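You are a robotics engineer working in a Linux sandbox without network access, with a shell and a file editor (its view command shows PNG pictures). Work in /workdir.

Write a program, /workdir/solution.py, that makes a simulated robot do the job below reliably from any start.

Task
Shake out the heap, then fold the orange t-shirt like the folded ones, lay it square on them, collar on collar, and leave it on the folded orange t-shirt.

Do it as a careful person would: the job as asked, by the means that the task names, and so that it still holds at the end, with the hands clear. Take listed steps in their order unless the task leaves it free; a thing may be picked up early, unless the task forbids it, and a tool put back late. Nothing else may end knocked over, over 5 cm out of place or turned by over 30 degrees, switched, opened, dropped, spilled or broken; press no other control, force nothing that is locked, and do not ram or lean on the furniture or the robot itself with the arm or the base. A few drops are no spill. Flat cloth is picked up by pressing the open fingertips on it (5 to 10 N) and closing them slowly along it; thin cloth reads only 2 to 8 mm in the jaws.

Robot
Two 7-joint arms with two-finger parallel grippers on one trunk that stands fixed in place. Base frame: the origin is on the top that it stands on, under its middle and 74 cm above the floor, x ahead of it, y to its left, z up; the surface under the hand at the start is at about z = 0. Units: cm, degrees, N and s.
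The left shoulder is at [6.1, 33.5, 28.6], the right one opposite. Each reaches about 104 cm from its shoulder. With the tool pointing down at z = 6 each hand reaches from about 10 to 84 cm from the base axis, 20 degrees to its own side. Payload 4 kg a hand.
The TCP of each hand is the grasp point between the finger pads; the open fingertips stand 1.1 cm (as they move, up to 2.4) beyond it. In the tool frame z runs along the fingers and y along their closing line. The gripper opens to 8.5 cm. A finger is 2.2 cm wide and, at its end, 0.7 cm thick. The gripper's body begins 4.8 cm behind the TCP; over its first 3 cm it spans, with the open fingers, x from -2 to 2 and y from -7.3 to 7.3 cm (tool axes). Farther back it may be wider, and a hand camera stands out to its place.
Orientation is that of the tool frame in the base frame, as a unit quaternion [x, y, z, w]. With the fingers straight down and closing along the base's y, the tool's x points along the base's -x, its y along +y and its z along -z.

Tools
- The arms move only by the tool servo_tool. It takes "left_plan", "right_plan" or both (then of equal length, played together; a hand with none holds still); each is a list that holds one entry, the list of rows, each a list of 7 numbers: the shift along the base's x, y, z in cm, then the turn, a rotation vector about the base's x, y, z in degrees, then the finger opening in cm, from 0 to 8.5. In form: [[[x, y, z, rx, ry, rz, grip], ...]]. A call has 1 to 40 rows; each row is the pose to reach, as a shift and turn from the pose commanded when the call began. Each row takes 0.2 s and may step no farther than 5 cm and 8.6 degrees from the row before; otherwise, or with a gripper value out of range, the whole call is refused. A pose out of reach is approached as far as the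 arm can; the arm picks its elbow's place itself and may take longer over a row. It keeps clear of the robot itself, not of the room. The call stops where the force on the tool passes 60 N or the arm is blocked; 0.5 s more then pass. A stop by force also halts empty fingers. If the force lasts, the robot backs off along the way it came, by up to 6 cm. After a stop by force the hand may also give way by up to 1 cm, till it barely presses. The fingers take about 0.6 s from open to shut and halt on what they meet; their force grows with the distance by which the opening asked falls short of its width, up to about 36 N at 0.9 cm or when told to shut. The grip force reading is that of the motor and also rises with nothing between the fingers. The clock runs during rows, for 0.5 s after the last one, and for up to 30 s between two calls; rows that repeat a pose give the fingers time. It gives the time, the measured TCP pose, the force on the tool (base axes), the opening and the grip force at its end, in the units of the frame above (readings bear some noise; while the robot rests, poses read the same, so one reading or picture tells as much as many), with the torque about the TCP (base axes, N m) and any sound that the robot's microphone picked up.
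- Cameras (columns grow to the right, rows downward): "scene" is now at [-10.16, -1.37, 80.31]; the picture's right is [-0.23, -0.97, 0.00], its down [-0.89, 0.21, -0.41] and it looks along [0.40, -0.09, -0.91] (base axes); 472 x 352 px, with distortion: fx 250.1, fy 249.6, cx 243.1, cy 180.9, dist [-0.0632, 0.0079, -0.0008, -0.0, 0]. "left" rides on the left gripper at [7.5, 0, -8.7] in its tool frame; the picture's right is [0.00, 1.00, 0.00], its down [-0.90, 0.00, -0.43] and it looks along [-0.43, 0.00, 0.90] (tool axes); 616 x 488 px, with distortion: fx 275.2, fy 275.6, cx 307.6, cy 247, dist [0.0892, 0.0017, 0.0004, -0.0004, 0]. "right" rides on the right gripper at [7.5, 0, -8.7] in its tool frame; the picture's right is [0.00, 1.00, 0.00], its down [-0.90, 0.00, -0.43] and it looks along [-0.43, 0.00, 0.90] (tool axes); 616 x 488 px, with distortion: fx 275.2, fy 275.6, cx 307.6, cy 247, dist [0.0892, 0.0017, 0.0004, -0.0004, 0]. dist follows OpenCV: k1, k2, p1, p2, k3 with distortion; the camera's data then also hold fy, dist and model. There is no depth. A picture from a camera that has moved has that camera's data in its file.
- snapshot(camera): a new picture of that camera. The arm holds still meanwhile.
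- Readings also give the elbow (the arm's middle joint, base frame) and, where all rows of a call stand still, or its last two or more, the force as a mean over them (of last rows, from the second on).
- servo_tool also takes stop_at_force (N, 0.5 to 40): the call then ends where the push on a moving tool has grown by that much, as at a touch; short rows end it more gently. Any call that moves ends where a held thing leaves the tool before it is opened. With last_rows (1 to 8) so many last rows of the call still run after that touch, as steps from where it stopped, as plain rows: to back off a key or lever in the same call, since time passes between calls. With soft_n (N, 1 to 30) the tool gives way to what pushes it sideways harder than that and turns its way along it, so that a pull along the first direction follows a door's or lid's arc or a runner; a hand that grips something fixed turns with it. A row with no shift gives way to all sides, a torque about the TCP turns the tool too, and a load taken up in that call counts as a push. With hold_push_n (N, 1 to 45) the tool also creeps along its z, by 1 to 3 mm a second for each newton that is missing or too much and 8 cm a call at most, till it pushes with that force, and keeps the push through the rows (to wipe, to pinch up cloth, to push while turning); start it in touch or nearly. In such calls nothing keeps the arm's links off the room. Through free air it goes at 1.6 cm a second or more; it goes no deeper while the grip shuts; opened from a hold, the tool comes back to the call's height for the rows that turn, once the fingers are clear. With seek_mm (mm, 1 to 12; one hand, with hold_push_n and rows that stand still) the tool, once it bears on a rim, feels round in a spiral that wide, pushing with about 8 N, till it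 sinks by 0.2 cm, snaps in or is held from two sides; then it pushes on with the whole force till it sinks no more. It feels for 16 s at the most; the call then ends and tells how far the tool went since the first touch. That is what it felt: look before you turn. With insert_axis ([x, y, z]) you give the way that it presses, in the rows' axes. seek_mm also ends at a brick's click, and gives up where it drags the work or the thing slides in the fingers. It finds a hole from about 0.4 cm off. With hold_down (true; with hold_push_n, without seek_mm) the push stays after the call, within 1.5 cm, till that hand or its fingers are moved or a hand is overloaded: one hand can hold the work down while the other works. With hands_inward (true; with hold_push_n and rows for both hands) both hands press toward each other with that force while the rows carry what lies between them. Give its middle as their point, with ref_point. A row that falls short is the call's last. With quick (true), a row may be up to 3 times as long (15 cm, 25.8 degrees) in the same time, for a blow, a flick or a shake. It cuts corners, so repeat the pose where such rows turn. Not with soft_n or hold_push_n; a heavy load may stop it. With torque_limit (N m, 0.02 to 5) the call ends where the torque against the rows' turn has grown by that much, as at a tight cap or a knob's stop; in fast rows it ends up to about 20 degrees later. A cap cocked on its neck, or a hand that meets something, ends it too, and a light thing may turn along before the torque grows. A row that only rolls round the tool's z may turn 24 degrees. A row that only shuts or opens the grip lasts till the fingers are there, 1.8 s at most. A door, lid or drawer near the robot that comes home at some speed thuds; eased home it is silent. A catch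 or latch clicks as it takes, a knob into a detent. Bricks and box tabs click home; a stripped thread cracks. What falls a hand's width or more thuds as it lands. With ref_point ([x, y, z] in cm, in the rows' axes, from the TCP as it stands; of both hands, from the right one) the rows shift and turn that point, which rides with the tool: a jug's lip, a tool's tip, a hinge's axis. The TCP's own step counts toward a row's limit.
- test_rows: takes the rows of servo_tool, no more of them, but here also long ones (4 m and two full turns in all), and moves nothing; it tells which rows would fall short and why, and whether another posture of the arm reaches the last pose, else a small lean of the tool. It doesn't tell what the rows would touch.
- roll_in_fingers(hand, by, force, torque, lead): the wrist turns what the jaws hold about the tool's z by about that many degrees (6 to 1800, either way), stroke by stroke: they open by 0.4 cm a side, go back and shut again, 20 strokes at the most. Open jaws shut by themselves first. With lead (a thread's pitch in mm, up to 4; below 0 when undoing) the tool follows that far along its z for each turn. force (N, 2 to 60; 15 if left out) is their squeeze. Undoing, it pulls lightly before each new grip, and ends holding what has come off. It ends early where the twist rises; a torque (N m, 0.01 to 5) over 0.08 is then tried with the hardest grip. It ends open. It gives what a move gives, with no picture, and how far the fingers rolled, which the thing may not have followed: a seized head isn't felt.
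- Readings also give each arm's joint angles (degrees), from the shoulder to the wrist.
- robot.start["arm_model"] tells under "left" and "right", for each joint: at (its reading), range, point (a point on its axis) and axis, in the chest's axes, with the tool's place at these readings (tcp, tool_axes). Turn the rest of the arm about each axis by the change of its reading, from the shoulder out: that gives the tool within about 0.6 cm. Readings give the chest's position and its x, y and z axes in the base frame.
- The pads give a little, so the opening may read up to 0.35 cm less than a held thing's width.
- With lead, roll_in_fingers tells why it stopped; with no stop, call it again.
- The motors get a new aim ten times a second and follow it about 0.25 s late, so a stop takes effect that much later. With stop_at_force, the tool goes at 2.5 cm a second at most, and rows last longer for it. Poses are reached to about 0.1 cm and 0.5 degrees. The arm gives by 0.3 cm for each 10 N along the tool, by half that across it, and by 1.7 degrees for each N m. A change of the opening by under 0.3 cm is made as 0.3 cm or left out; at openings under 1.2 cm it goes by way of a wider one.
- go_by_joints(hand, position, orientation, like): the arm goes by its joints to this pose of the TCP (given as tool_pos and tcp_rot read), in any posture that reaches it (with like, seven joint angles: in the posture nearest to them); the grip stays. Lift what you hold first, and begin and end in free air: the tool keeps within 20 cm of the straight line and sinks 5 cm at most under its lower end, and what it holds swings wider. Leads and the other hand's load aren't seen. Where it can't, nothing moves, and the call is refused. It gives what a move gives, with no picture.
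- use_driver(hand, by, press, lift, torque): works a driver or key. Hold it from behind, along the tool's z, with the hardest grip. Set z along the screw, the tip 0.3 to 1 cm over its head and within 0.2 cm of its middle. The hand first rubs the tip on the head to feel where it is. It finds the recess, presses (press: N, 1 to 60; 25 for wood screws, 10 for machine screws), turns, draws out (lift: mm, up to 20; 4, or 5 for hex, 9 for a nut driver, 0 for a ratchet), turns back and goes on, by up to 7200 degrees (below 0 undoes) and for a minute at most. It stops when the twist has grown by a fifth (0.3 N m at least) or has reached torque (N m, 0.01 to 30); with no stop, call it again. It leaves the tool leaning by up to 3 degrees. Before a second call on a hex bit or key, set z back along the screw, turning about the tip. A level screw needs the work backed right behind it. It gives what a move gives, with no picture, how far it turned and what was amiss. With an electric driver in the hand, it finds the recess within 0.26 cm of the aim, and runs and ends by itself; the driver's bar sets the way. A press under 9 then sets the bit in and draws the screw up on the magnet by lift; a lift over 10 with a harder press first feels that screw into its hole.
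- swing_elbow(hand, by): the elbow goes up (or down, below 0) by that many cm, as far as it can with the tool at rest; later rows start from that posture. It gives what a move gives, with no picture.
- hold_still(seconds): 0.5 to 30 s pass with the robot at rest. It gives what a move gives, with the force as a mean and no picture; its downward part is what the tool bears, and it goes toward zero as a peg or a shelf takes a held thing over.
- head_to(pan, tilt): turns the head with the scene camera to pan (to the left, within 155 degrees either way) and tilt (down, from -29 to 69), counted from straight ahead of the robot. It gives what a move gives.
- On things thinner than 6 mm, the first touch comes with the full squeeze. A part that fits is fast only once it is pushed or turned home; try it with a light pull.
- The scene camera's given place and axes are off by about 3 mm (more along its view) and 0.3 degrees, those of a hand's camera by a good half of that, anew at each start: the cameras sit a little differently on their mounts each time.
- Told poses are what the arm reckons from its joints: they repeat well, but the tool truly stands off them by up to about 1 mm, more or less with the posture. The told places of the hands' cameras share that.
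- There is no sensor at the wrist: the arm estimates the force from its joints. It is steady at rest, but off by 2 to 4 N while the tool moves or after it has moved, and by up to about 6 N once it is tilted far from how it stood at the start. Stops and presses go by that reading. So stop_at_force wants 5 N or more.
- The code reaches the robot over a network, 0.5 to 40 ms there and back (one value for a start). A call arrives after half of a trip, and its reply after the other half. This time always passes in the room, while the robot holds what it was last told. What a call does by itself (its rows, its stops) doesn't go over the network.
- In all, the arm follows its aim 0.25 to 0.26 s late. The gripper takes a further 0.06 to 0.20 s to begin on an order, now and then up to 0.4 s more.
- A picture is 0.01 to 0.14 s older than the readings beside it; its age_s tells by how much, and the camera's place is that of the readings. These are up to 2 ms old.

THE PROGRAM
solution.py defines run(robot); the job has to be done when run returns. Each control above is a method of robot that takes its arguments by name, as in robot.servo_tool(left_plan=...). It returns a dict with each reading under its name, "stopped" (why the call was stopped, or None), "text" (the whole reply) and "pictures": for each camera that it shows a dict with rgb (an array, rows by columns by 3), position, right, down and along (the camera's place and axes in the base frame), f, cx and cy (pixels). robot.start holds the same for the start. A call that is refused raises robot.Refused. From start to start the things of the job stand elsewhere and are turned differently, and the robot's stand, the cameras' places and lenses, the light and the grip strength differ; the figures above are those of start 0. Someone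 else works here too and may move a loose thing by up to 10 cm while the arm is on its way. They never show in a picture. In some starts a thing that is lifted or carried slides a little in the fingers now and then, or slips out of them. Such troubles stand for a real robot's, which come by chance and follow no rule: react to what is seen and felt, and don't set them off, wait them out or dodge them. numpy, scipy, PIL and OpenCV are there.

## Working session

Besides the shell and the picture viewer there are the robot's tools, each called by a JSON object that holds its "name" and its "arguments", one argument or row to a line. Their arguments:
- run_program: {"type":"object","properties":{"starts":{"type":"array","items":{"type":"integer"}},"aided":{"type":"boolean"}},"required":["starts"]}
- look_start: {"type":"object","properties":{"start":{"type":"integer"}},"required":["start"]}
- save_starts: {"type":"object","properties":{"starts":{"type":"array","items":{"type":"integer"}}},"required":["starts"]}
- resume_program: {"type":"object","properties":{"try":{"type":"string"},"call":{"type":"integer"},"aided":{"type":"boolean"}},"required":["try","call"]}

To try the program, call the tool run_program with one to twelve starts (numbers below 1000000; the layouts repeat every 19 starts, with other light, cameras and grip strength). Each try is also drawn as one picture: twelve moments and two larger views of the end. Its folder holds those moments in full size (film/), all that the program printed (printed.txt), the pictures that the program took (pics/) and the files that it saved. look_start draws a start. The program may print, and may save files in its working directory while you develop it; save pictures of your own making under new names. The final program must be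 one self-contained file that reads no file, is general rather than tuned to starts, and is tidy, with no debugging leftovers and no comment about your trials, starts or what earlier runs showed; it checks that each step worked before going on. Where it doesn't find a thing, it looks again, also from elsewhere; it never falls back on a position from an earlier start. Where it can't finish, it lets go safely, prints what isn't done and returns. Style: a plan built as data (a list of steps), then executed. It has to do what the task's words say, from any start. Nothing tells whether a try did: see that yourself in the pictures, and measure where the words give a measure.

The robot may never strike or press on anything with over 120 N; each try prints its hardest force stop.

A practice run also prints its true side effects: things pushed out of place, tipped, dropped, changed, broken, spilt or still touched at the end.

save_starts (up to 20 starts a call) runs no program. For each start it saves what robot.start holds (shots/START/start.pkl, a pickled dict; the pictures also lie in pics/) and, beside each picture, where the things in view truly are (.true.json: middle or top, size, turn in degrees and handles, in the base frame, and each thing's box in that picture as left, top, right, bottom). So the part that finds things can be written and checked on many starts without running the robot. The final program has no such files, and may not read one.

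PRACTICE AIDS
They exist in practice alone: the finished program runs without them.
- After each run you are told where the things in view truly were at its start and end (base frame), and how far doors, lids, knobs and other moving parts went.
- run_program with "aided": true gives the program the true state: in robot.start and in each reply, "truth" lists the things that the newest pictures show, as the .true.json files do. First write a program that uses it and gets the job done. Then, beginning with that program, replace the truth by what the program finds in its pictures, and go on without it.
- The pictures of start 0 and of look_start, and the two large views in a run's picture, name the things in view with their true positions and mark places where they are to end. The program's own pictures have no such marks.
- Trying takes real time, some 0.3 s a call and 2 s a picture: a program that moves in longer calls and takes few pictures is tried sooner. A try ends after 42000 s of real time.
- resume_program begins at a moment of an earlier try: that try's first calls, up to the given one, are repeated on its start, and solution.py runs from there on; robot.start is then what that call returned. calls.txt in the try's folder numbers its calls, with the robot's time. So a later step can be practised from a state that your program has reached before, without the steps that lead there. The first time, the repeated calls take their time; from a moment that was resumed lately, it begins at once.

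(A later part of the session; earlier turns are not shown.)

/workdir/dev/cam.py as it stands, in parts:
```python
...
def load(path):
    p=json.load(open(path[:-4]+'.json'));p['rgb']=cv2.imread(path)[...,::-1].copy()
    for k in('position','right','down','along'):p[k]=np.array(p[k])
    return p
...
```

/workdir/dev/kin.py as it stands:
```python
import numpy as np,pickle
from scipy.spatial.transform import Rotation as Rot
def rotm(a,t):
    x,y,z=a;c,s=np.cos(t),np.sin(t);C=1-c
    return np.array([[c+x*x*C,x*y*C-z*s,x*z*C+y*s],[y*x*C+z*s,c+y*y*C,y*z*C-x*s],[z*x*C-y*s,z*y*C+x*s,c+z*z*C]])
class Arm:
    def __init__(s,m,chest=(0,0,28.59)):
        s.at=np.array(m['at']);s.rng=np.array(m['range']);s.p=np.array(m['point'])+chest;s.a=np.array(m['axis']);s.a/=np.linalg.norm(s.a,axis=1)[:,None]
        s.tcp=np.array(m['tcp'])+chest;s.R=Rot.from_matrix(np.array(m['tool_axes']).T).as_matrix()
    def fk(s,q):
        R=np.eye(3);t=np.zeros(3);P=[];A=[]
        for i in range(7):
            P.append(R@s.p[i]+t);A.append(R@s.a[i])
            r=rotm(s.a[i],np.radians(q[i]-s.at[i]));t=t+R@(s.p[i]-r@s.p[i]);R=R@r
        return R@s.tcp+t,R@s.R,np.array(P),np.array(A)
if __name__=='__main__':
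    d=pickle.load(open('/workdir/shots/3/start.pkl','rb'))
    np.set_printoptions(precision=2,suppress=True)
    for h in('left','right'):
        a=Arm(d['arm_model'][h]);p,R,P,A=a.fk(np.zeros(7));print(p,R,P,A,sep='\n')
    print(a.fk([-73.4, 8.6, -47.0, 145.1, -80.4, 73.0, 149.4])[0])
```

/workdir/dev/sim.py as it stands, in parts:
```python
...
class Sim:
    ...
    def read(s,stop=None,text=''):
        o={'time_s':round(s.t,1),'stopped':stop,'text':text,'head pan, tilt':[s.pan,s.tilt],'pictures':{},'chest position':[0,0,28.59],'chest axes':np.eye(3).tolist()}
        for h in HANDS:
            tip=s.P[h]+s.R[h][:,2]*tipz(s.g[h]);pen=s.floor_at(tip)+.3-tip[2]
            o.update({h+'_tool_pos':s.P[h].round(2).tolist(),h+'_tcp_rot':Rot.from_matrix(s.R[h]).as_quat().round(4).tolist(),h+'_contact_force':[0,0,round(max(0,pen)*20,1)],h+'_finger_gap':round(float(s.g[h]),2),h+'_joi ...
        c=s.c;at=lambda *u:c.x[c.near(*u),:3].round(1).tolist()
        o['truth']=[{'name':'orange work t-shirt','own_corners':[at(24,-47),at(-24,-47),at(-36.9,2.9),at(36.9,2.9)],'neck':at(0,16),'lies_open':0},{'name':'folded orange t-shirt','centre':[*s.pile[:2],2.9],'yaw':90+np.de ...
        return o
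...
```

```bash
cd /workdir; sed -n 520,810p dev/sol.py
```

```text
                best, most = level(points[mask > 0].mean(0)), mask.sum()
        return best

    def take_edge(self):
        arms = self.arms
        if arms.holding:
            return
        for attempt in range(5):
            middle = self.find_shirt()
            if middle is None:
                raise Setback("the shirt is not in sight")
            hand = "left" if middle[1] > -10 else "right"
            outward = turned([-0.6, -0.8, 0], (0, 0, -70, 140, 70)[attempt])
            arms.swift({hand: arms.overhead(hand, middle + 4 * outward, 48), OTHER[hand]: self.aside(OTHER[hand])})
            spot = None
            for _ in range(4):
                mask, points = loose_cloth(arms.picture(hand), self.pile, middle, (40, 45), 4)
                before, spot = spot, outer_corner(mask, points, 4, outward, 1.5, 1.2)
                if self.pile.origin[1] > -10 and spot is not None and EXP:  #D
                    d = np.linalg.norm(level(points - spot), axis=-1)  #D
                    rim = points[(mask > 0) & (d > 6) & (d < 10)]  #D
                    q = rim[(rim @ turned(outward, -50)).argmax()]  #D
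                    ins = points[cv2.distanceTransform(mask.astype(np.uint8), cv2.DIST_L2, 5) > 1.2 * 4]  #D
                    spot = level(ins[np.linalg.norm(ins - q, axis=1).argmin()])  #D
                note("edge", spot)  #D
                if spot is None or before is not None and np.linalg.norm(spot - before) < 4:
                    break
                camera = self.handy_side(hand, spot, np.cross(outward, UP))
                arms.swift({hand: arms.hover(hand, spot, camera, 24)})
            if spot is not None and arms.pinch({hand: (spot, camera)}):
                return
            arms.swift({hand: arms.overhead(hand, middle, 55)})
        raise Setback("the shirt could not be pinched")

    def handy_side(self, hand, point, axis):
        """That end of the axis on which the hand's camera rides with less of a roll of the wrist."""
        return axis * (1 if axis @ (point - self.arms.shoulder[hand]) > 0 else -1)

    def aside(self, hand):
        return self.arms.aim(hand, np.array([42, 42.0 * SIDE[hand], 42]), AHEAD * 0.4 - UP, grip=8.5)

    def take_lowest(self, holder):
        """Hang the shirt from one hand, take its lowest tip with the other and spread it out."""
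        arms, taker, side = self.arms, OTHER[holder], SIDE[holder]
        spots = [self.beside_pile(42, 27 * side), self.beside_pile(42, -38 * side)]
        spots[0][1] = side * max(spots[0][1] * side, 8)
        foot = min(spots, key=lambda spot: abs(spot[1] - 12 * side))
        fingers = unit([0, side, -0.15])

        def reaching(tip, back, aside=0.0):
            return arms.aim(taker, tip + UP * 1.4 - level(fingers) * back + AHEAD * aside, fingers, -fingers, 8.5)

        start, tip = arms.pose[holder].point, foot + UP * 24
        ways = [{holder: arms.aim(holder, foot + UP * 95, [1, -0.3 * side, -0.2]), taker: reaching(tip, 19, 17)}]
        if start[2] < 30:
            ways[:0] = [{holder: Pose(start + UP * 7)},
                        {holder: arms.aim(holder, foot + UP * 36, [0.3, 0, -1]), taker: reaching(tip + UP * 10, 32, 17)}]
        arms.carry(*ways)
        for attempt in range(5):
            if attempt:
                arms.carry({taker: reaching(tip, 19, 17)})
            arms.wait(1.0)
            views = [arms.picture(taker), arms.picture("scene")]
            guess, tip = tip, hanging_tip(views, arms.tip(holder))
            note("tip", tip)  #D
            if tip is None or abs(tip[2] - guess[2]) > 12:
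                tip = foot + UP * (min(guess[2] + 15, 60) if tip is None else tip[2])
                continue
            arms.swift({taker: reaching(level(tip + foot) / 2 + UP * (tip[2] + 2), 15)})
            views[1:] = [arms.picture(taker), arms.picture("scene")]
            guess, tip = tip, hanging_tip(views, arms.tip(holder))
            note("tip", tip)  #D
            if tip is None:
                tip = guess
                continue
            tip = sharpened_tip(views[1], tip)
            note("tip", tip)  #D
            arms.move({taker: reaching(tip, 7)}, {taker: reaching(tip, -0.3)}, {}, {taker: Pose(grip=0), "rows": 3})
            if arms.took(taker):
                break
            arms.carry({taker: reaching(tip, 15)})
        else:
            raise Setback("the hanging shirt could not be gripped")
        span = np.linalg.norm(arms.pose[holder].point - arms.pose[taker].point) - 1.5
        note("span", span)  #D
        arms.carry(self.pair(50, 4, 72, span, 1.2))

    def look_at_hold(self):
        arms = self.arms
        self.hold, score = read_hold(arms.picture("scene"), self.pile, arms.tip("left"), arms.tip("right"))
        note("hold", self.hold, score)  #D
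        return score > 0.6

    def at_hem(self, hand):
        return np.linalg.norm(self.hold[hand] - HEM_CORNER * (SIDE[hand], 1)) < 8

    def hang_of(self, place):
        """How far from the left hand and how deep a place hangs, and whether no other flap covers it."""
        ends = np.array([self.hold[h] for h in HANDS])
        span = np.linalg.norm(ends[1] - ends[0])
        line = (ends[1] - ends[0]) / span
        along, depth = (place - ends[0]) @ line, (place - ends[0]) @ [-line[1], line[0]]
        ring = np.linspace(0, 2 * np.pi, 8, endpoint=False)
        behind = flap_places(ends, span, -np.sign(depth), along + 5 * np.cos(ring), abs(depth) + 5 * np.sin(ring))
        return along, abs(depth), abs(depth) > 20 and -4 < along < span + 8 and not pattern_at(OPEN, behind).any()

    def next_regrip(self):
        """The hand and the place of the pattern that bring the hold nearer to the hem, or None."""
        wrong = [h for h in HANDS if not self.at_hem(h)]
        options = [(h, HEM_CORNER * (SIDE[h], 1)) for h in wrong]
        options += [(h, COLLAR_TIP * (side, 1)) for h in wrong for side in (SIDE[h], -SIDE[h])
                    if np.linalg.norm(abs(self.hold[OTHER[h]]) - abs(HEM_CORNER)) < 10]
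        for hand, place in options:
            if np.linalg.norm(place - self.hold[OTHER[hand]]) > 38 and self.hang_of(place)[2]:
                return hand, place
        return None

    def regrip(self, hand, place):
        """Trail the shirt on the table so that the place lies bare, and take it there with this hand."""
        arms = self.arms
        along, depth, _ = self.hang_of(place)
        span = np.linalg.norm(arms.pose["left"].point - arms.pose["right"].point)
        along *= span / np.linalg.norm(self.hold["left"] - self.hold["right"])
        spots = [self.beside_pile(49, offset) for offset in (27, 37, -27)]
        spot = min(spots, key=lambda s: abs(s[1] + along - span / 2) + 3 * max(0, -SIDE[hand] * s[1] - 20))
        y = spot[1] + along - span / 2
        low = self.pair(spot[0] - 27, y, min(12, max(9, depth - 24)), span, 0)
        arms.move(self.pair(spot[0] + 11, y, depth + 6, span, 1.0, pace=7),
                  self.pair(spot[0] - 26, y, max(9, depth - 24), span, 0.1), low, pace=5.5, turn=10)
        camera = spot - arms.shoulder[hand]
        arms.swift(*arms.letting_go([hand], UP * 9, 6), {hand: arms.hover(hand, spot, camera, 26)})

        line = unit(self.hold["right"] - self.hold["left"])
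        down = unit(place - self.hold["left"] - line * ((place - self.hold["left"]) @ line))
        bisector = unit(np.sign(place) if place[1] < 0 else [0.2 * np.sign(place[0]), 1])
        outward = unit(AHEAD * (bisector @ down + 0.5) - LEFT * (bisector @ line))
        for _ in range(2):
            mask, points = loose_cloth(arms.picture(hand), self.pile, spot, (16, 13 if place[1] < 0 else 9), 4)
            corner = outer_corner(mask, points, 4, outward, 0.5, 1.7)
            note("corner", corner, "expected", spot, outward)  #D
            if corner is not None and arms.pinch({hand: (corner, self.handy_side(hand, corner, np.cross(outward, UP)))}):
                break
            arms.swift({hand: arms.hover(hand, spot, camera, 30)})
        else:
            raise Setback("the corner could not be pinched")
        self.hold[hand] = place - 2.5 * bisector
        span = np.linalg.norm(self.hold["left"] - self.hold["right"]) - 4.5
        arms.carry({hand: Pose(arms.pose[hand].point + UP * 8)},
                   self.pair(42, y * 0.6, 40, min(span, 36), 0.4), self.pair(50, 4, 75, span, 1.2))

    def take_hem(self):
        arms = self.arms
        newest = None
        for _ in range(4):
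            if len(arms.holding) == 1:
                newest = OTHER[min(arms.holding)]
                self.take_lowest(OTHER[newest])
            known = self.look_at_hold()
            if known and all(self.at_hem(h) for h in HANDS):
                return
            move = self.next_regrip() if known else None
            if move:
                newest = move[0]
                self.regrip(*move)
            else:
                raise Setback("unknown hold")  #D
                older = OTHER[newest or "right"]
                arms.carry(*arms.letting_go([older], LEFT * SIDE[older] * 8, 8.5))
        raise Setback("the hem corners were not found")

    def shake(self):
        span = np.linalg.norm(self.arms.pose["left"].point - self.arms.pose["right"].point)
        up, down = (self.pair(x, 4, z, span, 1.2, rows=1) for x, z in ((54, 84), (48, 73)))
        self.arms.move(*[up, {}, down, {}] * 2, self.pair(50, 4, 75, span, 1.2, rows=3), pace=14, turn=20)
        if not (self.look_at_hold() and all(self.at_hem(h) for h in HANDS)):
            raise Setback("the shirt does not hang open from its hem")

    def lay_open(self):
        arms = self.arms
        span = np.linalg.norm(arms.pose["left"].point - arms.pose["right"].point)
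        y = max(self.beside_pile(x, 41)[1] for x in (35, 52))
        y = y if y < 62 else self.beside_pile(49, 0)[1]
        arms.move(self.pair(30, y, 74, span, 1.2), self.pair(16, y, 69, span, 1.0, pace=3.5),
                  self.pair(74, y, 9, span, 0.8), pace=5.5, turn=10)
        self.shirt = Frame(np.array([33, y, 0.2]), LEFT, -AHEAD)

    def take_middle(self):
        arms = self.arms
        places = {h: np.array([22.0 * SIDE[h], CROSS_FOLD]) for h in HANDS}
        cameras = {h: -LEFT * SIDE[h] for h in HANDS}
        arms.swift(*arms.letting_go(HANDS, UP * 9, 6),
                   {h: arms.hover(h, level(self.shirt.at(*places[h])), cameras[h], 24) for h in HANDS})
        arms.picture("scene")  #D
        spots = {}
        for hand in HANDS:
            frame, score = match(arms.picture(hand), OPEN, self.shirt, places[hand] - (0, 6), (9, 13), 10,
                                 range(-15, 16, 3), self.pile)
            spots[hand] = level(frame.at(*places[hand]))
            note("middle", hand, spots[hand], score)  #D
            if score < 0.5:
                raise Setback("the shirt does not lie open")
        across = spots["left"] - spots["right"]
        if not arms.pinch({h: (spots[h], -across * SIDE[h]) for h in HANDS}):
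            raise Setback("the shirt's sides could not be pinched")
        self.hold = places

    def lay_doubled(self):
        arms = self.arms
        points = [arms.pose[h].point for h in HANDS]
        middle, span = np.mean(points, 0), np.linalg.norm(arms.tip("left") - arms.tip("right"))
        span = np.clip(43.5, span, span + 3)
        y = self.beside_pile(35, 40)[1]
        if y > 20:
            y = min(self.beside_pile(x, -21)[1] for x in (22, 48))
        y -= SIDE_FOLD
        arms.move({h: Pose(arms.pose[h].point + UP * 6) for h in HANDS},
                  self.pair(middle[0] - 6, middle[1], 43, span, 0, True, pace=7),
                  self.pair(24, y, 43, span, 0, True), self.pair(17, y, 39, span, 0, True, pace=3),
                  self.pair(52, y, 4.5, span, -0.4, True), pace=5, turn=10)
        self.shirt = Frame(np.array([51.5 + CROSS_FOLD, y, 0.3]), LEFT, -AHEAD)

    def take_side(self):
        arms = self.arms
        near = "left" if self.pile.origin[1] < 5 else "right"
        self.hold = {near: np.array([SIDE_FOLD, 9.5]), OTHER[near]: np.array([SIDE_FOLD, CROSS_FOLD + 4])}
        arms.swift(*arms.letting_go(HANDS, UP * 9 + AHEAD * 3, 3.5),
                   {"left": arms.overhead("left", self.shirt.at(8.0, 2.0), 52), "right": self.aside("right")})
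        arms.picture("scene")  #D
        frame, score = match(arms.picture("left"), DOUBLED, self.shirt, np.array([2.0, 1.0]), (26, 22), 5,
                             np.arange(-6, 6.1, 1.5), self.pile, scale=3)
        note("doubled", frame.origin, frame.u, "expected", self.shirt.origin, score)  #D
        if score < 0.5:
            raise Setback("the shirt does not lie doubled")
        self.shirt = frame
        spots = {h: (level(frame.at(*self.hold[h])) + 0.1 * UP, -frame.v) for h in HANDS}
        arms.swift({"left": arms.hover("left", *spots["left"], 14)}, {"right": arms.hover("right", *spots["right"], 14)})
        if not arms.pinch(spots):
            raise Setback("the doubled shirt could not be pinched")

    def lay_on_pile(self):
        arms, pile = self.arms, self.pile

        def line(u, up, lean, **extra):
            return {**extra, **{h: arms.aim(h, pile.at(u, self.hold[h][1], up), -UP - pile.u * lean * SIDE[h], -pile.v)
                                for h in HANDS}}

        clear = {h: arms.aim(h, arms.pose[h].point + UP * 30, -UP - LEFT * 0.4 * SIDE[h], AHEAD) for h in HANDS}
        arms.move({h: Pose(arms.pose[h].point + UP * 6) for h in HANDS}, clear, line(16, 56, 0.7))
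        arms.picture("scene")  #D
        arms.move(line(12, 53, 0.7), line(-14, 28.3, 0.6), line(13, 3.3, 0.2))
        arms.picture("scene")  #D
        arms.swift(*arms.letting_go(HANDS, UP * 9 + pile.u * 3, 4))

    def check(self):
        arms = self.arms
        arms.swift({"left": self.aside("left")}, {"right": arms.overhead("right", self.pile.at(0.0, 1.0), 50)})
        arms.picture("right")
        arms.picture("scene")


PLAN = [
    ("find the pile", Job.find_pile),
    ("take the shirt by its edge", Job.take_edge),
    ("take it by both hem corners", Job.take_hem),
    ("shake it out", Job.shake),
    ("lay it open", Job.lay_open),
    ("take it by its middle", Job.take_middle),
    ("lay it down doubled", Job.lay_doubled),
    ("take it along one side", Job.take_side),
    ("fold it onto the pile", Job.lay_on_pile),
    ("check it", Job.check),
]


def run(robot):
    job = Job(robot)
    for name, step in PLAN:
        print("==", name)  #D
        try:
            step(job)
        except Setback as setback:
            print("not done:", name, setback)
            return
```

```bash
cd /workdir; cp dev/sol.py solution.py
```

```text
(no output)
```

{"name": "run_program", "arguments": {
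  "starts": [8,4],
  "aided": true
}}

```text
start 8: the program crashed; ended at 7 s after 6 calls; force stops 0; side effects: none; picture: runs/008_start8/film.png
truly, at the start (base frame, cm): pile top [44.3, -27.9, 3.5], turned 98.0 degrees; orange work t-shirt middle [37.2, 28.5, 4.4], its own corners (two of the hem, then the upper outer ends) [[34.5, 37.5, 0.4], [39.3, 27.8, 0.2], [23.0, 33.7, 1.2], [41.7, 36.4, 0.1]], the middle of its top edge [36.4, 17.0, 0.4], 12% lying open; folded orange t-shirt middle [44.6, -27.9, 2.9], turned 100.0 degrees; folded orange t-shirt middle [44.4, -29.2, 0.9], turned 97.0 degrees
truly, at the end (base frame, cm): pile top [44.3, -27.9, 3.5], turned 98.0 degrees; orange work t-shirt middle [37.2, 28.5, 4.4], its own corners (two of the hem, then the upper outer ends) [[34.5, 37.5, 0.4], [39.3, 27.8, 0.2], [23.0, 33.7, 1.2], [41.7, 36.4, 0.1]], the middle of its top edge [36.4, 17.0, 0.4], 12% lying open
== find the pile
[10s sim 3.0] 8 rows  
   l [40.6, 21.6, 35.6] F[2.4, -1.3, -2.3] gap 8.52 q[82, 19, 87, 92, -19, 87, 26] 
   r [42.7, -17.0, 37.0] F[-1.2, -1.3, 0.7] gap 8.52 q[71, 18, 67, 83, -17, 90, 30]
[19s sim 5.8] 5 rows  
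   l [34.9, 49.2, 45.1] F[-1.2, -1.2, -0.6] gap 8.52 q[83, 12, 132, 87, -12, 91, 18] 
   r [34.9, -49.2, 45.1] F[-0.2, -0.1, 1.3] gap 8.52 q[58, -20, 59, 87, 22, 94, -24]
Traceback (most recent call last):
  File "solution.py", line 799, in run
    step(job)
    ~~~~^^^^^
  File "solution.py", line 501, in find_pile
    pile, score = match_pile(arms.picture("scene"), anywhere, 55, 30)
                             ~~~~~~~~~~~~^^^^^^^^^
  File "solution.py", line 332, in picture
    self.log("snap " + camera, reply, True)  #D
    ~~~~~~~~^^^^^^^^^^^^^^^^^^^^^^^^^^^^^^^
  File "solution.py", line 339, in log
    print(f"[{time.time() - self.t0:.0f}s sim {s['time_s']}] {tag} {(s.get('stopped') or '')[:100]}", *([] if short else [f"\n   {h[0]} {np.round(s[h + '_tool_pos'], 1).tolist()} F{s[h + '_contact_force']} gap {s[h + '_finger_gap']} q{np.round(s[h + '_joint angles']).astype(int).tolist()}" for h in HANDS]), *([f"T {t[0]['own_corners']} {t[0]['neck']} {t[0].get('lies_open')}"] if t and short else []), flush=True)  #D
                                               ~^^^^^^^^^^
KeyError: 'time_s'

start 4: the program crashed; ended at 7 s after 6 calls; force stops 0; side effects: none; picture: runs/008_start4/film.png
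truly, at the start (base frame, cm): pile top [42.6, 9.3, 3.5], turned 85.0 degrees; orange work t-shirt middle [29.0, 66.4, 4.4], its own corners (two of the hem, then the upper outer ends) [[30.5, 75.7, 0.4], [30.6, 64.9, 0.2], [18.5, 77.4, 1.2], [36.5, 71.6, 0.1]], the middle of its top edge [23.2, 56.5, 0.4], 12% lying open; folded orange t-shirt middle [42.9, 9.2, 2.9], turned 87.0 degrees; folded orange t-shirt middle [42.4, 9.3, 0.9], turned 84.0 degrees
truly, at the end (base frame, cm): pile top [42.6, 9.3, 3.5], turned 85.0 degrees; orange work t-shirt middle [29.0, 66.4, 4.4], its own corners (two of the hem, then the upper outer ends) [[30.5, 75.7, 0.4], [30.6, 64.9, 0.2], [18.5, 77.4, 1.2], [36.5, 71.6, 0.1]], the middle of its top edge [23.2, 56.5, 0.4], 12% lying open
== find the pile
[10s sim 2.8] 8 rows  
   l [41.0, 60.8, 29.6] F[-0.3, -0.1, -0.9] gap 8.53 q[-76, 32, -62, 83, 28, 82, -30] 
   r [37.1, 6.3, 28.7] F[-2.8, -1.3, 1.1] gap 8.53 q[73, 30, 37, 75, -18, 81, 14]
[21s sim 5.8] 7 rows  
   l [34.9, 49.2, 45.1] F[1.1, 0.2, -1.8] gap 8.53 q[-127, 12, -112, 84, 13, 90, -12] 
   r [34.9, -49.2, 45.1] F[-1.9, -1.9, 1.2] gap 8.53 q[62, -22, 60, 87, 24, 95, -27]
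Traceback (most recent call last):
  File "solution.py", line 799, in run
    step(job)
    ~~~~^^^^^
  File "solution.py", line 501, in find_pile
    pile, score = match_pile(arms.picture("scene"), anywhere, 55, 30)
                             ~~~~~~~~~~~~^^^^^^^^^
  File "solution.py", line 332, in picture
    self.log("snap " + camera, reply, True)  #D
    ~~~~~~~~^^^^^^^^^^^^^^^^^^^^^^^^^^^^^^^
  File "solution.py", line 339, in log
    print(f"[{time.time() - self.t0:.0f}s sim {s['time_s']}] {tag} {(s.get('stopped') or '')[:100]}", *([] if short else [f"\n   {h[0]} {np.round(s[h + '_tool_pos'], 1).tolist()} F{s[h + '_contact_force']} gap {s[h + '_finger_gap']} q{np.round(s[h + '_joint angles']).astype(int).tolist()}" for h in HANDS]), *([f"T {t[0]['own_corners']} {t[0]['neck']} {t[0].get('lies_open')}"] if t and short else []), flush=True)  #D
                                               ~^^^^^^^^^^
KeyError: 'time_s'
```

```bash
cd /workdir; python3 - <<'E'
import pickle
s=pickle.load(open('shots/8/start.pkl','rb'))
print(s.keys()); print({k:(v if k!='rgb' else v.shape) for k,v in s['pictures']['scene'].items()})
E
ls runs/008_start8 runs/008_start8/pics; cat runs/008_start8/calls.txt; cat runs/008_start8/pics/*scene.json | tail -30; grep -n "snapshot" -A6 dev/base2.py dev/base.py | head -40
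```

```text
dict_keys(['stopped', 'text', 'time_s', 'left_tool_pos', 'left_tcp_rot', 'left_contact_force', 'left_moment', 'left_finger_gap', 'left_gripper_force', 'left_joint angles', 'left_elbow', 'right_tool_pos', 'right_tcp_rot', 'right_contact_force', 'right_moment', 'right_finger_gap', 'right_gripper_force', 'right_joint angles', 'right_elbow', 'chest position', 'chest axes', 'head pan, tilt', 'pictures', 'arm_model'])
{'position': array([-9.080e+00,  7.000e-02,  8.121e+01]), 'right': array([ 0.0106, -0.9999,  0.    ]), 'down': array([-0.8449, -0.009 , -0.5349]), 'along': array([ 0.5349,  0.0057, -0.8449]), 'f': 244.1, 'cx': 243.1, 'cy': 180.9, 'fy': 243.6, 'dist': array([-0.0632,  0.0079, -0.0008, -0.    ,  0.    ]), 'model': 'radial', 'age_s': 0.099, 'rgb': (352, 472, 3)}
runs/008_start8:
calls.txt
film
film.png
pics
printed.txt
solution.py

runs/008_start8/pics:
000_left.json
000_left.png
000_right.json
000_right.png
000_scene.json
000_scene.png
007_scene.json
007_scene.png
1 0.1 s test_rows
2 3.0 s servo_tool
3 3.1 s test_rows
4 5.8 s servo_tool
5 6.9 s head_to
6 6.9 s snapshot
{"position": [-9.08, 0.07, 81.21], "right": [0.0106, -0.9999, 0.0], "down": [-0.8449, -0.009, -0.5349], "along": [0.5349, 0.0057, -0.8449], "f": 244.1, "cx": 243.1, "cy": 180.9, "fy": 243.6, "dist": [-0.0632, 0.0079, -0.0008, -0.0, 0], "model": "radial", "age_s": 0.099}{"position": [-9.1, 0.0, 81.19], "right": [0.0002, -1.0, 0.0], "down": [-0.8468, -0.0001, -0.532], "along": [0.532, 0.0001, -0.8468], "f": 244.1, "cx": 243.1, "cy": 180.9, "fy": 243.6, "dist": [-0.0632, 0.0079, -0.0008, -0.0, 0], "model": "radial", "age_s": 0.098}dev/base2.py:74:        o=s.r.snapshot(camera=c);s.last=dict(s.last,truth=o.get('truth') or s.last.get('truth'));p=o['pictures'][c]
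dev/base2.py-75-        for k in('position','right','down','along'):p[k]=np.array(p[k])
dev/base2.py-76-        return p
dev/base2.py-77-    def head(s,pan,tilt):s.last=s.r.head_to(pan=pan,tilt=tilt)
dev/base2.py-78-    def unwind(s,hands=HANDS):
dev/base2.py-79-        q={h:s.last[h+'_joint angles'][6] for h in hands};r={h:s.rot(h) for h in hands}
dev/base2.py-80-        s.path([{h:(None,r[h]*Rot.from_rotvec([0,0,-q[h]*k/2],degrees=True)) for h in hands} for k in(1,2)],turn=23,tag='unwind')
--
dev/base.py:62:        o=s.r.snapshot(camera=c)
dev/base.py-63-        for t in o.get('truth',[]) if isinstance(o.get('truth'),list) else []:
dev/base.py-64-            if 'own_corners' in t:print('   truth',t['own_corners'],'neck',t['neck'],'open',t['lies_open'])
dev/base.py-65-        return o['pictures'][c]
dev/base.py-66-    def joints(s,h,p,r,like=None):
dev/base.py-67-        kw={} if like is None else {'like':list(map(float,like))}
dev/base.py-68-        s.last=s.r.go_by_joints(hand=h,position=list(map(float,p)),orientation=list(map(float,r.as_quat())),**kw);s.log('joints')
```

```bash
cd /workdir; sed -i "s/sim {s\['time_s'\]}\]/sim {s.get('time_s', '')}]/" dev/sol.py; grep -n "time_s" dev/sol.py | cut -c1-150; grep -n "def snapshot" -A8 dev/sim.py; python3 -c "
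import ast;ast.parse(open('dev/sol.py').read())"; cp dev/sol.py solution.py; sed -n 1,40p runs/006_start3/printed.txt | cut -c1-200
```

```text
339:        print(f"[{time.time() - self.t0:.0f}s sim {s.get('time_s', '')}] {tag} {(s.get('stopped') or '')[:100]}", *([] if short else [f"\n   {h[0]
204:    def snapshot(s,camera):
205-        o=s.read();p=o['pictures'][camera]=s.picture(camera);s.wait(.05)
206-        if s.out:
207-            s.npic+=1;n=f'{s.out}/{s.npic:03d}_{camera}';cam.save(n+'.png',p['rgb']);json.dump({k:np.asarray(v).tolist() for k,v in p.items() if k!='rgb'},open(n+'.json','w'))
208-        return o
209-    # ---- pictures
210-    def picture(s,c):
211-        p={k:v for k,v in s.d0['pictures'][c].items()};H,W=p['rgb'].shape[:2]
212-        if c=='scene':
wall 1798681625.0954974
{'stopped': None, 'text': 'right hand would fall short: row 1 (row 1: joint 4 at its end (1 is at the shoulder); short by 16.4 cm and 0.0 degrees; no clear posture reaches the last pose from here)', '
TEST every row is in reach
[127s sim 35.0] path stop=None 
   left [50.04, 15.02, 84.97] F[2.7, -0.7, -0.4] gap 0.4 q[-53.9, -24.1, -34.5, 73.6, -60.1, 44.4, 33.7] 
   right [42.08, 4.8, 22.98] F[-0.9, -1.8, -3.7] gap 8.52 q[-13.3, 42.5, -39.8, 125.4, -102.6, 40.0, 170.2]
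   truth [[55.8, 14.4, 87.0], [53.4, 17.1, 48.6], [42.8, 16.3, 16.9], [53.8, 18.3, 33.4]] neck [49.4, 10.3, 24.3] open 0.07
   truth [[55.8, 14.4, 87.0], [53.4, 17.1, 48.6], [42.8, 16.3, 16.9], [53.8, 18.3, 33.5]] neck [49.4, 10.3, 24.3] open 0.07
[221s sim 37.8] path stop=None 
   left [50.05, 15.01, 84.97] F[2.4, -0.6, -0.6] gap 0.4 q[-53.9, -24.1, -34.6, 73.6, -60.0, 44.4, 33.7] 
   right [42.84, 16.78, 18.69] F[-0.7, -1.1, -3.8] gap 0.32 q[14.2, 47.4, -25.1, 116.0, -121.2, 44.2, 175.4]
   truth [[55.8, 14.4, 87.0], [53.4, 17.2, 48.6], [43.1, 19.3, 17.0], [54.2, 18.7, 33.5]] neck [48.3, 12.9, 24.0] open 0.06
   truth [[55.8, 14.4, 87.0], [53.4, 17.2, 48.6], [43.1, 19.3, 17.0], [54.2, 18.7, 33.5]] neck [48.3, 12.9, 24.0] open 0.06
66.69449302603626
[314s sim 41.8] path stop=None 
   left [48.01, 39.8, 54.98] F[0.9, -4.8, 0.2] gap 0.4 q[-38.8, 7.5, 6.8, 76.1, -53.8, 98.6, 85.3] 
   right [47.95, -26.64, 55.08] F[-1.2, 2.7, -3.4] gap 0.32 q[-22.4, -3.0, 2.9, 86.7, -50.4, 82.6, 72.8]
   truth [[52.4, 36.0, 53.2], [45.8, 19.2, 26.7], [49.1, -25.1, 52.7], [48.5, 18.9, 9.9]] neck [49.9, -12.9, 27.9] open 0.11
   truth [[52.4, 36.0, 53.2], [45.9, 19.2, 26.6], [49.1, -25.1, 52.7], [48.6, 18.9, 9.9]] neck [49.8, -12.9, 27.9] open 0.11
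[359s sim 43.1] head stop=None 
   left [48.0, 39.8, 54.99] F[0.9, -4.7, 0.2] gap 0.4 q[-38.8, 7.5, 6.8, 76.1, -53.8, 98.6, 85.3] 
   right [47.97, -26.6, 55.03] F[-0.8, 2.0, -3.4] gap 0.32 q[-22.4, -2.9, 2.8, 86.7, -50.3, 82.6, 72.8]
   truth [[52.4, 36.0, 53.2], [45.8, 19.3, 26.6], [49.1, -25.0, 52.7], [48.5, 19.0, 9.8]] neck [49.6, -12.9, 27.9] open 0.11
   truth [[52.4, 36.0, 53.2], [45.8, 19.3, 26.6], [49.1, -25.0, 52.7], [48.5, 19.0, 9.8]] neck [49.6, -12.9, 27.9] open 0.11
[578s sim 46.3] path stop=None 
   left [27.94, 42.08, 9.99] F[1.1, -3.1, 0.2] gap 0.4 q[-37.0, 29.7, 4.3, 122.7, -18.5, 54.6, 148.1] 
   right [27.97, -24.72, 9.98] F[-0.2, 2.3, -2.7] gap 0.32 q[-14.1, 24.5, -3.3, 136.3, -35.6, 40.8, 134.5]
   truth [[29.3, 37.9, 6.6], [38.5, 21.9, 0.2], [27.4, -24.1, 7.1], [48.6, 19.4, 0.1]] neck [41.9, -10.8, 0.2] open 0.39
   truth [[29.3, 37.9, 6.6], [38.5, 21.9, 0.2], [27.4, -24.1, 7.1], [48.6, 19.4, 0.1]] neck [41.9, -10.8, 0.2] open 0.39
wall 1798682206.4563084
```

{"name": "run_program", "arguments": {
  "starts": [8,4],
  "aided": true
}}

```text
start 8: the program ran to its end; ended at 34 s after 37 calls; force stops 0; side effects: crew shirt is still touched; picture: runs/009_start8/film.png
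truly, at the start (base frame, cm): pile top [44.3, -27.9, 3.5], turned 98.0 degrees; orange work t-shirt middle [37.2, 28.5, 4.4], its own corners (two of the hem, then the upper outer ends) [[34.5, 37.5, 0.4], [39.3, 27.8, 0.2], [23.0, 33.7, 1.2], [41.7, 36.4, 0.1]], the middle of its top edge [36.4, 17.0, 0.4], 12% lying open; folded orange t-shirt middle [44.6, -27.9, 2.9], turned 100.0 degrees; folded orange t-shirt middle [44.4, -29.2, 0.9], turned 97.0 degrees
truly, at the end (base frame, cm): pile top [44.3, -27.9, 3.5], turned 98.0 degrees; orange work t-shirt middle [52.7, 10.7, 55.6], its own corners (two of the hem, then the upper outer ends) [[53.0, -26.3, 66.2], [54.0, -14.2, 34.3], [57.4, 21.6, 48.5], [53.2, 18.2, 36.3]], the middle of its top edge [54.9, 31.6, 70.9], 18% lying open
 q[98, 41, 113, 120, -38, 82, 65] 
   r [42.0, -41.9, 42.0] F[-0.7, -1.5, 2.7] gap 8.52 q[60, -21, 54, 98, 19, 73, -24]
[50s sim ] snap left  T [[34.5, 37.5, 0.4], [39.3, 27.8, 0.2], [23.0, 33.7, 1.2], [41.7, 36.4, 0.1]] [36.4, 17.0, 0.4] 0.12
edge [31.21, 19.11, 0.0]
[82s sim 16.4] 5 rows  
   l [31.4, 19.2, 2.5] F[-2.5, 0.9, 14.4] gap 4.64 q[77, 58, 77, 138, -76, 58, 90] 
   r [42.0, -41.9, 42.0] F[-0.7, -1.8, 2.4] gap 8.52 q[60, -21, 54, 98, 19, 73, -24]
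push {'left': 13.3}
[120s sim 17.6] 3 rows  
   l [31.4, 19.2, 2.8] F[2.6, 0.2, 9.1] gap 0.52 q[78, 58, 78, 138, -75, 58, 89] 
   r [42.0, -41.9, 42.0] F[-0.7, -1.7, 2.4] gap 8.52 q[60, -21, 54, 98, 19, 73, -24]
== take it by both hem corners
[352s sim 23.6] 20 rows  
   l [42.0, 8.0, 95.0] F[1.0, -0.5, -5.5] gap 0.28 q[115, 26, 154, 46, -65, 69, 14] 
   r [59.0, -10.8, 25.4] F[1.5, 0.2, 2.0] gap 8.52 q[137, -71, 117, 89, -30, 53, -65]
[405s sim ] snap right  T [[44.6, 14.1, 31.1], [50.6, 5.6, 34.6], [41.5, 4.0, 69.5], [50.5, -0.6, 60.0]] [43.4, 3.9, 96.4] 0.07
[409s sim ] snap scene  T [[44.4, 14.1, 31.1], [50.5, 5.8, 34.6], [41.5, 4.0, 69.5], [50.4, -0.6, 60.0]] [43.4, 3.9, 96.4] 0.07
tip [46.84, 6.75, 28.6]
[454s sim 26.5] 2 rows  
   l [42.0, 8.0, 95.0] F[1.3, -0.3, -5.3] gap 0.28 q[115, 26, 154, 46, -65, 69, 14] 
   r [44.4, -7.5, 32.0] F[1.7, 1.1, 0.5] gap 8.52 q[126, -62, 104, 119, -41, 36, -59]
[458s sim ] snap right  T [[44.6, 14.1, 31.1], [50.9, 5.9, 34.6], [41.6, 4.0, 69.5], [50.6, -0.5, 60.0]] [43.4, 3.9, 96.4] 0.07
[460s sim ] snap scene  T [[44.5, 14.1, 31.1], [50.8, 5.9, 34.6], [41.6, 4.0, 69.5], [50.6, -0.5, 60.0]] [43.4, 3.9, 96.4] 0.07
tip [44.53, 9.43, 30.7]
tip [44.03, 9.43, 29.85]
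[567s sim 30.1] 9 rows  
   l [42.0, 8.0, 95.0] F[0.9, -0.4, -5.1] gap 0.28 q[115, 26, 154, 46, -65, 69, 14] 
   r [44.0, 9.7, 31.3] F[-0.2, 1.3, 1.1] gap 0.16 q[150, -72, 96, 116, -51, 7, -52]
span 62.31
[675s sim 33.5] 12 rows  
   l [50.0, 35.1, 72.1] F[-0.4, -2.2, -2.9] gap 0.28 q[107, 4, 141, 51, -39, 92, 8] 
   r [50.0, -27.2, 72.0] F[-0.5, 0.9, -0.1] gap 0.16 q[91, -16, 54, 54, 26, 84, -18]
[678s sim ] snap scene  T [[53.1, -26.2, 66.2], [53.8, -14.1, 34.2], [57.3, 21.8, 48.5], [53.3, 18.2, 36.3]] [54.9, 31.6, 70.9] 0.17
solution.py:293: RuntimeWarning: divide by zero encountered in divide
  faded = (rgb[..., 0] - rgb[..., 2]) / (ground + 1)
ink 0.0 patch 88.44 side -1 True
hold {'left': array([-20. ,  12.5]), 'right': array([ 22.5 , -41.75])} 0.57
not done: take it by both hem corners unknown hold

start 4: the program ran to its end; ended at 30 s after 34 calls; force stops 0; side effects: crew shirt is still touched; picture: runs/009_start4/film.png
truly, at the start (base frame, cm): pile top [42.6, 9.3, 3.5], turned 85.0 degrees; orange work t-shirt middle [29.0, 66.4, 4.4], its own corners (two of the hem, then the upper outer ends) [[30.5, 75.7, 0.4], [30.6, 64.9, 0.2], [18.5, 77.4, 1.2], [36.5, 71.6, 0.1]], the middle of its top edge [23.2, 56.5, 0.4], 12% lying open; folded orange t-shirt middle [42.9, 9.2, 2.9], turned 87.0 degrees; folded orange t-shirt middle [42.4, 9.3, 0.9], turned 84.0 degrees
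truly, at the end (base frame, cm): pile top [42.6, 9.3, 3.5], turned 85.0 degrees; orange work t-shirt middle [43.2, 36.2, 62.6], its own corners (two of the hem, then the upper outer ends) [[39.4, 34.9, 28.1], [46.6, 37.2, 51.0], [51.5, 37.8, 91.7], [44.0, 39.7, 34.7]], the middle of its top edge [45.9, 30.3, 64.9], 7% lying open; folded orange t-shirt middle [42.9, 9.2, 2.9], turned 87.0 degrees; folded orange t-shirt middle [42.4, 9.3, 0.9], turned 84.0 degrees
, 99, 24, 82, -27] 
   r [42.0, -41.9, 41.8] F[0.1, -1.2, 1.6] gap 8.53 q[62, -22, 54, 98, 21, 73, -26]
[43s sim ] snap left  T [[30.5, 75.7, 0.4], [30.6, 64.9, 0.2], [18.5, 77.4, 1.2], [36.5, 71.6, 0.1]] [23.2, 56.5, 0.4] 0.12
edge [18.15, 68.76, 0.0]
[48s sim 14.7] 6 rows  
   l [18.2, 68.8, 24.0] F[0.7, -1.7, 0.5] gap 4.51 q[-103, 18, -41, 103, 13, 64, -86] 
   r [42.1, -41.9, 42.0] F[0.1, -2.4, 2.2] gap 8.53 q[62, -22, 54, 98, 21, 73, -26]
[49s sim ] snap left  T [[30.5, 75.7, 0.4], [30.6, 64.9, 0.2], [18.5, 77.4, 1.2], [36.5, 71.6, 0.1]] [23.2, 56.5, 0.4] 0.12
edge [18.4, 68.26, 0.0]
[74s sim 16.3] 5 rows  
   l [18.6, 68.6, 2.6] F[1.8, 0.4, 12.4] gap 4.72 q[-88, 39, -24, 120, 36, 27, -106] 
   r [42.1, -41.9, 42.0] F[-0.2, -2.8, 1.5] gap 8.53 q[62, -22, 54, 98, 21, 73, -26]
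push {'left': 11.9}
[111s sim 17.5] 3 rows  
   l [18.6, 68.5, 3.0] F[3.7, 0.6, 12.7] gap 0.57 q[-88, 39, -25, 120, 35, 28, -106] 
   r [42.1, -41.9, 42.0] F[-0.1, -2.8, 1.5] gap 8.53 q[62, -22, 54, 98, 21, 73, -26]
== take it by both hem corners
[414s sim 23.9] 22 rows  
   l [42.1, 36.4, 94.9] F[-0.6, -0.3, -1.5] gap 0.48 q[-108, 24, -148, 44, 30, 64, -4] 
   r [59.0, 17.7, 25.4] F[-1.9, -1.9, 2.9] gap 8.53 q[168, -77, 109, 82, -32, 26, -68]
[479s sim ] snap right  T [[38.2, 35.5, 28.1], [46.5, 36.7, 51.0], [51.5, 37.7, 91.7], [44.3, 39.4, 34.7]] [45.6, 29.9, 65.0] 0.07
[481s sim ] snap scene  T [[38.4, 35.7, 28.1], [46.6, 36.7, 51.0], [51.5, 37.7, 91.7], [44.3, 39.4, 34.7]] [45.5, 29.9, 65.0] 0.07
tip [38.24, 36.13, 28.6]
[545s sim 27.6] 3 rows  
   l [42.1, 36.5, 94.9] F[-0.6, -0.4, -1.4] gap 0.48 q[-108, 24, -148, 44, 30, 64, -4] 
   r [40.2, 21.4, 31.9] F[-1.2, -1.3, 1.6] gap 8.53 q[169, -79, 88, 113, -37, -13, -66]
[548s sim ] snap right  T [[39.4, 35.0, 28.1], [46.6, 37.1, 51.0], [51.6, 37.7, 91.7], [44.1, 39.6, 34.7]] [45.8, 30.2, 64.9] 0.06
[551s sim ] snap scene  T [[39.4, 34.9, 28.1], [46.6, 37.1, 51.0], [51.6, 37.7, 91.7], [44.1, 39.6, 34.7]] [45.8, 30.2, 64.9] 0.06
tip [39.22, 35.17, 28.6]
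tip [39.97, 35.2, 28.5]
TEST right hand would fall short: row 2, 3, 4, 5, 6, 7, 8 (row 2: joint 1 at its end (1 is at the shoulder); short by 2.4 cm and 0.0 degrees; another posture of the arm reaches the last pose)
[618s sim 29.5] 8 rows  
   l [42.1, 36.5, 94.9] F[-0.7, -0.6, -1.5] gap 0.48 q[-108, 24, -148, 44, 30, 64, -4] 
   r [40.0, 26.0, 30.6] F[0.0, -4.2, 1.7] gap 8.53 q[175, -79, 91, 108, -27, -14, -74]
not done: take it by both hem corners a hand did not get to its place
```

```bash
cd /workdir; head -30 runs/009_start8/printed.txt | cut -c1-200; head -22 runs/009_start4/printed.txt | cut -c1-200; ls runs/009_start8/pics runs/009_start4/pics | grep png; cat runs/009_start8/calls.txt | tr '\n' ';'; cat runs/009_start4/calls.txt | tr '\n' ';'
```

```text
== find the pile
[11s sim 3.0] 8 rows  
   l [40.6, 21.5, 35.6] F[2.7, -1.3, -2.4] gap 8.52 q[81, 19, 87, 91, -19, 88, 26] 
   r [42.7, -16.9, 37.0] F[-1.3, -0.9, 0.9] gap 8.52 q[71, 18, 67, 83, -17, 90, 30]
[18s sim 5.8] 5 rows  
   l [34.9, 49.2, 45.1] F[-1.0, -1.7, -0.2] gap 8.52 q[82, 12, 131, 87, -12, 91, 19] 
   r [35.0, -49.1, 45.1] F[-1.1, -1.0, 0.5] gap 8.52 q[57, -19, 60, 87, 21, 93, -24]
[22s sim ] snap scene  T [[34.5, 37.5, 0.4], [39.3, 27.8, 0.2], [23.0, 33.7, 1.2], [41.7, 36.4, 0.1]] [36.4, 17.0, 0.4] 0.12
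pile [44.75, -27.02, 3.7] 9.3 0.93
[27s sim 8.9] 3 rows  
   l [35.0, 49.1, 45.1] F[-1.0, -1.4, -0.4] gap 8.52 q[82, 12, 131, 87, -12, 91, 19] 
   r [38.0, -28.2, 48.1] F[-2.9, -0.1, 0.3] gap 8.52 q[72, -11, 50, 81, 11, 96, -11]
[29s sim ] snap right  T [[34.5, 37.5, 0.4], [39.3, 27.8, 0.2], [23.0, 33.7, 1.2], [41.7, 36.4, 0.1]] [36.4, 17.0, 0.4] 0.12
pile [45.19, -28.22, 3.7] 9.3 0.95
== take the shirt by its edge
[33s sim ] snap left  T [[34.5, 37.5, 0.4], [39.3, 27.8, 0.2], [23.0, 33.7, 1.2], [41.7, 36.4, 0.1]] [36.4, 17.0, 0.4] 0.12
[34s sim ] snap right  T [[34.5, 37.5, 0.4], [39.3, 27.8, 0.2], [23.0, 33.7, 1.2], [41.7, 36.4, 0.1]] [36.4, 17.0, 0.4] 0.12
[37s sim ] snap scene  T [[34.5, 37.5, 0.4], [39.3, 27.8, 0.2], [23.0, 33.7, 1.2], [41.7, 36.4, 0.1]] [36.4, 17.0, 0.4] 0.12
[43s sim 12.6] 4 rows  
   l [27.8, 26.5, 38.1] F[-0.8, -1.1, -1.4] gap 8.52 q[114, 35, 150, 110, -25, 95, 53] 
   r [42.0, -41.9, 42.0] F[-1.1, -1.5, 2.2] gap 8.52 q[60, -21, 54, 98, 19, 73, -24]
[44s sim ] snap left  T [[34.5, 37.5, 0.4], [39.3, 27.8, 0.2], [23.0, 33.7, 1.2], [41.7, 36.4, 0.1]] [36.4, 17.0, 0.4] 0.12
edge [31.21, 19.36, 0.0]
[48s sim 14.7] 2 rows  
   l [31.2, 19.3, 24.0] F[0.7, -1.1, 1.1] gap 4.52 q[98, 41, 113, 120, -38, 82, 65] 
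   r [42.0, -41.9, 42.0] F[-0.7, -1.5, 2.7] gap 8.52 q[60, -21, 54, 98, 19, 73, -24]
[50s sim ] snap left  T [[34.5, 37.5, 0.4], [39.3, 27.8, 0.2], [23.0, 33.7, 1.2], [41.7, 36.4, 0.1]] [36.4, 17.0, 0.4] 0.12
edge [31.21, 19.11, 0.0]
[82s sim 16.4] 5 rows  
   l [31.4, 19.2, 2.5] F[-2.5, 0.9, 14.4] gap 4.64 q[77, 58, 77, 138, -76, 58, 90] 
== find the pile
[9s sim 2.8] 8 rows  
   l [41.0, 60.8, 29.6] F[-0.3, -0.1, -0.9] gap 8.53 q[-76, 32, -62, 83, 28, 82, -30] 
   r [37.1, 6.3, 28.7] F[-2.8, -1.3, 1.1] gap 8.53 q[73, 30, 37, 75, -18, 81, 14]
[17s sim 5.8] 7 rows  
   l [34.9, 49.2, 45.1] F[1.1, 0.2, -1.8] gap 8.53 q[-127, 12, -112, 84, 13, 90, -12] 
   r [34.9, -49.2, 45.1] F[-1.9, -1.9, 1.2] gap 8.53 q[62, -22, 60, 87, 24, 95, -27]
[23s sim ] snap scene  T [[30.5, 75.7, 0.4], [30.6, 64.9, 0.2], [18.5, 77.4, 1.2], [36.5, 71.6, 0.1]] [23.2, 56.5, 0.4] 0.12
pile [42.53, 8.92, 3.7] -4.3 0.94
[28s sim 9.3] 6 rows  
   l [34.9, 49.2, 45.1] F[1.1, -0.1, -1.4] gap 8.53 q[-127, 12, -112, 84, 13, 90, -12] 
   r [37.8, 4.6, 48.1] F[0.2, -1.2, 0.9] gap 8.53 q[72, 22, 42, 52, -17, 101, 12]
[29s sim ] snap right  T [[30.5, 75.7, 0.4], [30.6, 64.9, 0.2], [18.5, 77.4, 1.2], [36.5, 71.6, 0.1]] [23.2, 56.5, 0.4] 0.12
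pile [43.08, 9.4, 3.7] -3.6 0.93
== take the shirt by its edge
[33s sim ] snap left  T [[30.5, 75.7, 0.4], [30.6, 64.9, 0.2], [18.5, 77.4, 1.2], [36.5, 71.6, 0.1]] [23.2, 56.5, 0.4] 0.12
[35s sim ] snap right  T [[30.5, 75.7, 0.4], [30.6, 64.9, 0.2], [18.5, 77.4, 1.2], [36.5, 71.6, 0.1]] [23.2, 56.5, 0.4] 0.12
[36s sim ] snap scene  T [[30.5, 75.7, 0.4], [30.6, 64.9, 0.2], [18.5, 77.4, 1.2], [36.5, 71.6, 0.1]] [23.2, 56.5, 0.4] 0.12
[41s sim 12.6] 6 rows  
   l [24.3, 58.6, 38.1] F[0.6, -0.5, 0.0] gap 8.53 q[-145, 22, -116, 99, 24, 82, -27] 
   r [42.0, -41.9, 41.8] F[0.1, -1.2, 1.6] gap 8.53 q[62, -22, 54, 98, 21, 73, -26]
[43s sim ] snap left  T [[30.5, 75.7, 0.4], [30.6, 64.9, 0.2], [18.5, 77.4, 1.2], [36.5, 71.6, 0.1]] [23.2, 56.5, 0.4] 0.12
000_left.png
000_right.png
000_scene.png
007_scene.png
010_right.png
012_left.png
013_right.png
014_scene.png
017_left.png
020_left.png
030_right.png
031_scene.png
034_right.png
035_scene.png
000_left.png
000_right.png
000_scene.png
007_scene.png
010_right.png
012_left.png
013_right.png
014_scene.png
017_left.png
020_left.png
030_right.png
031_scene.png
034_right.png
035_scene.png
041_scene.png
1 0.1 s test_rows;2 3.0 s servo_tool;3 3.1 s test_rows;4 5.8 s servo_tool;5 6.8 s head_to;6 6.8 s snapshot;7 7.0 s test_rows;8 8.9 s servo_tool;9 8.9 s snapshot;10 10.2 s head_to;11 10.3 s snapshot;12 10.3 s snapshot;13 10.4 s snapshot;14 10.4 s test_rows;15 12.6 s servo_tool;16 12.6 s snapshot;17 12.7 s test_rows;18 14.7 s servo_tool;19 14.7 s snapshot;20 14.8 s test_rows;21 16.4 s servo_tool;22 16.5 s test_rows;23 17.6 s servo_tool;24 17.6 s test_rows;25 23.6 s servo_tool;26 25.2 s hold_still;27 25.2 s snapshot;28 25.3 s snapshot;29 25.4 s test_rows;30 26.5 s servo_tool;31 26.6 s snapshot;32 26.6 s snapshot;33 26.7 s test_rows;34 30.1 s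 servo_tool;35 30.1 s test_rows;36 33.5 s servo_tool;37 33.5 s snapshot;1 0.1 s test_rows;2 2.8 s servo_tool;3 2.8 s test_rows;4 5.8 s servo_tool;5 7.3 s head_to;6 7.3 s snapshot;7 7.4 s test_rows;8 9.3 s servo_tool;9 9.3 s snapshot;10 10.6 s head_to;11 10.6 s snapshot;12 10.6 s snapshot;13 10.6 s snapshot;14 10.7 s test_rows;15 12.6 s servo_tool;16 12.6 s snapshot;17 12.7 s test_rows;18 14.7 s servo_tool;19 14.7 s snapshot;20 14.8 s test_rows;21 16.3 s servo_tool;22 16.4 s test_rows;23 17.5 s servo_tool;24 17.5 s test_rows;25 23.9 s servo_tool;26 25.5 s hold_still;27 25.5 s snapshot;28 25.5 s snapshot;29 25.6 s test_rows;30 27.6 s servo_tool;31 27.6 s snapshot;32 27.6 s snapshot;33 27.7 s test_rows;34 29.5 s servo_tool;
```

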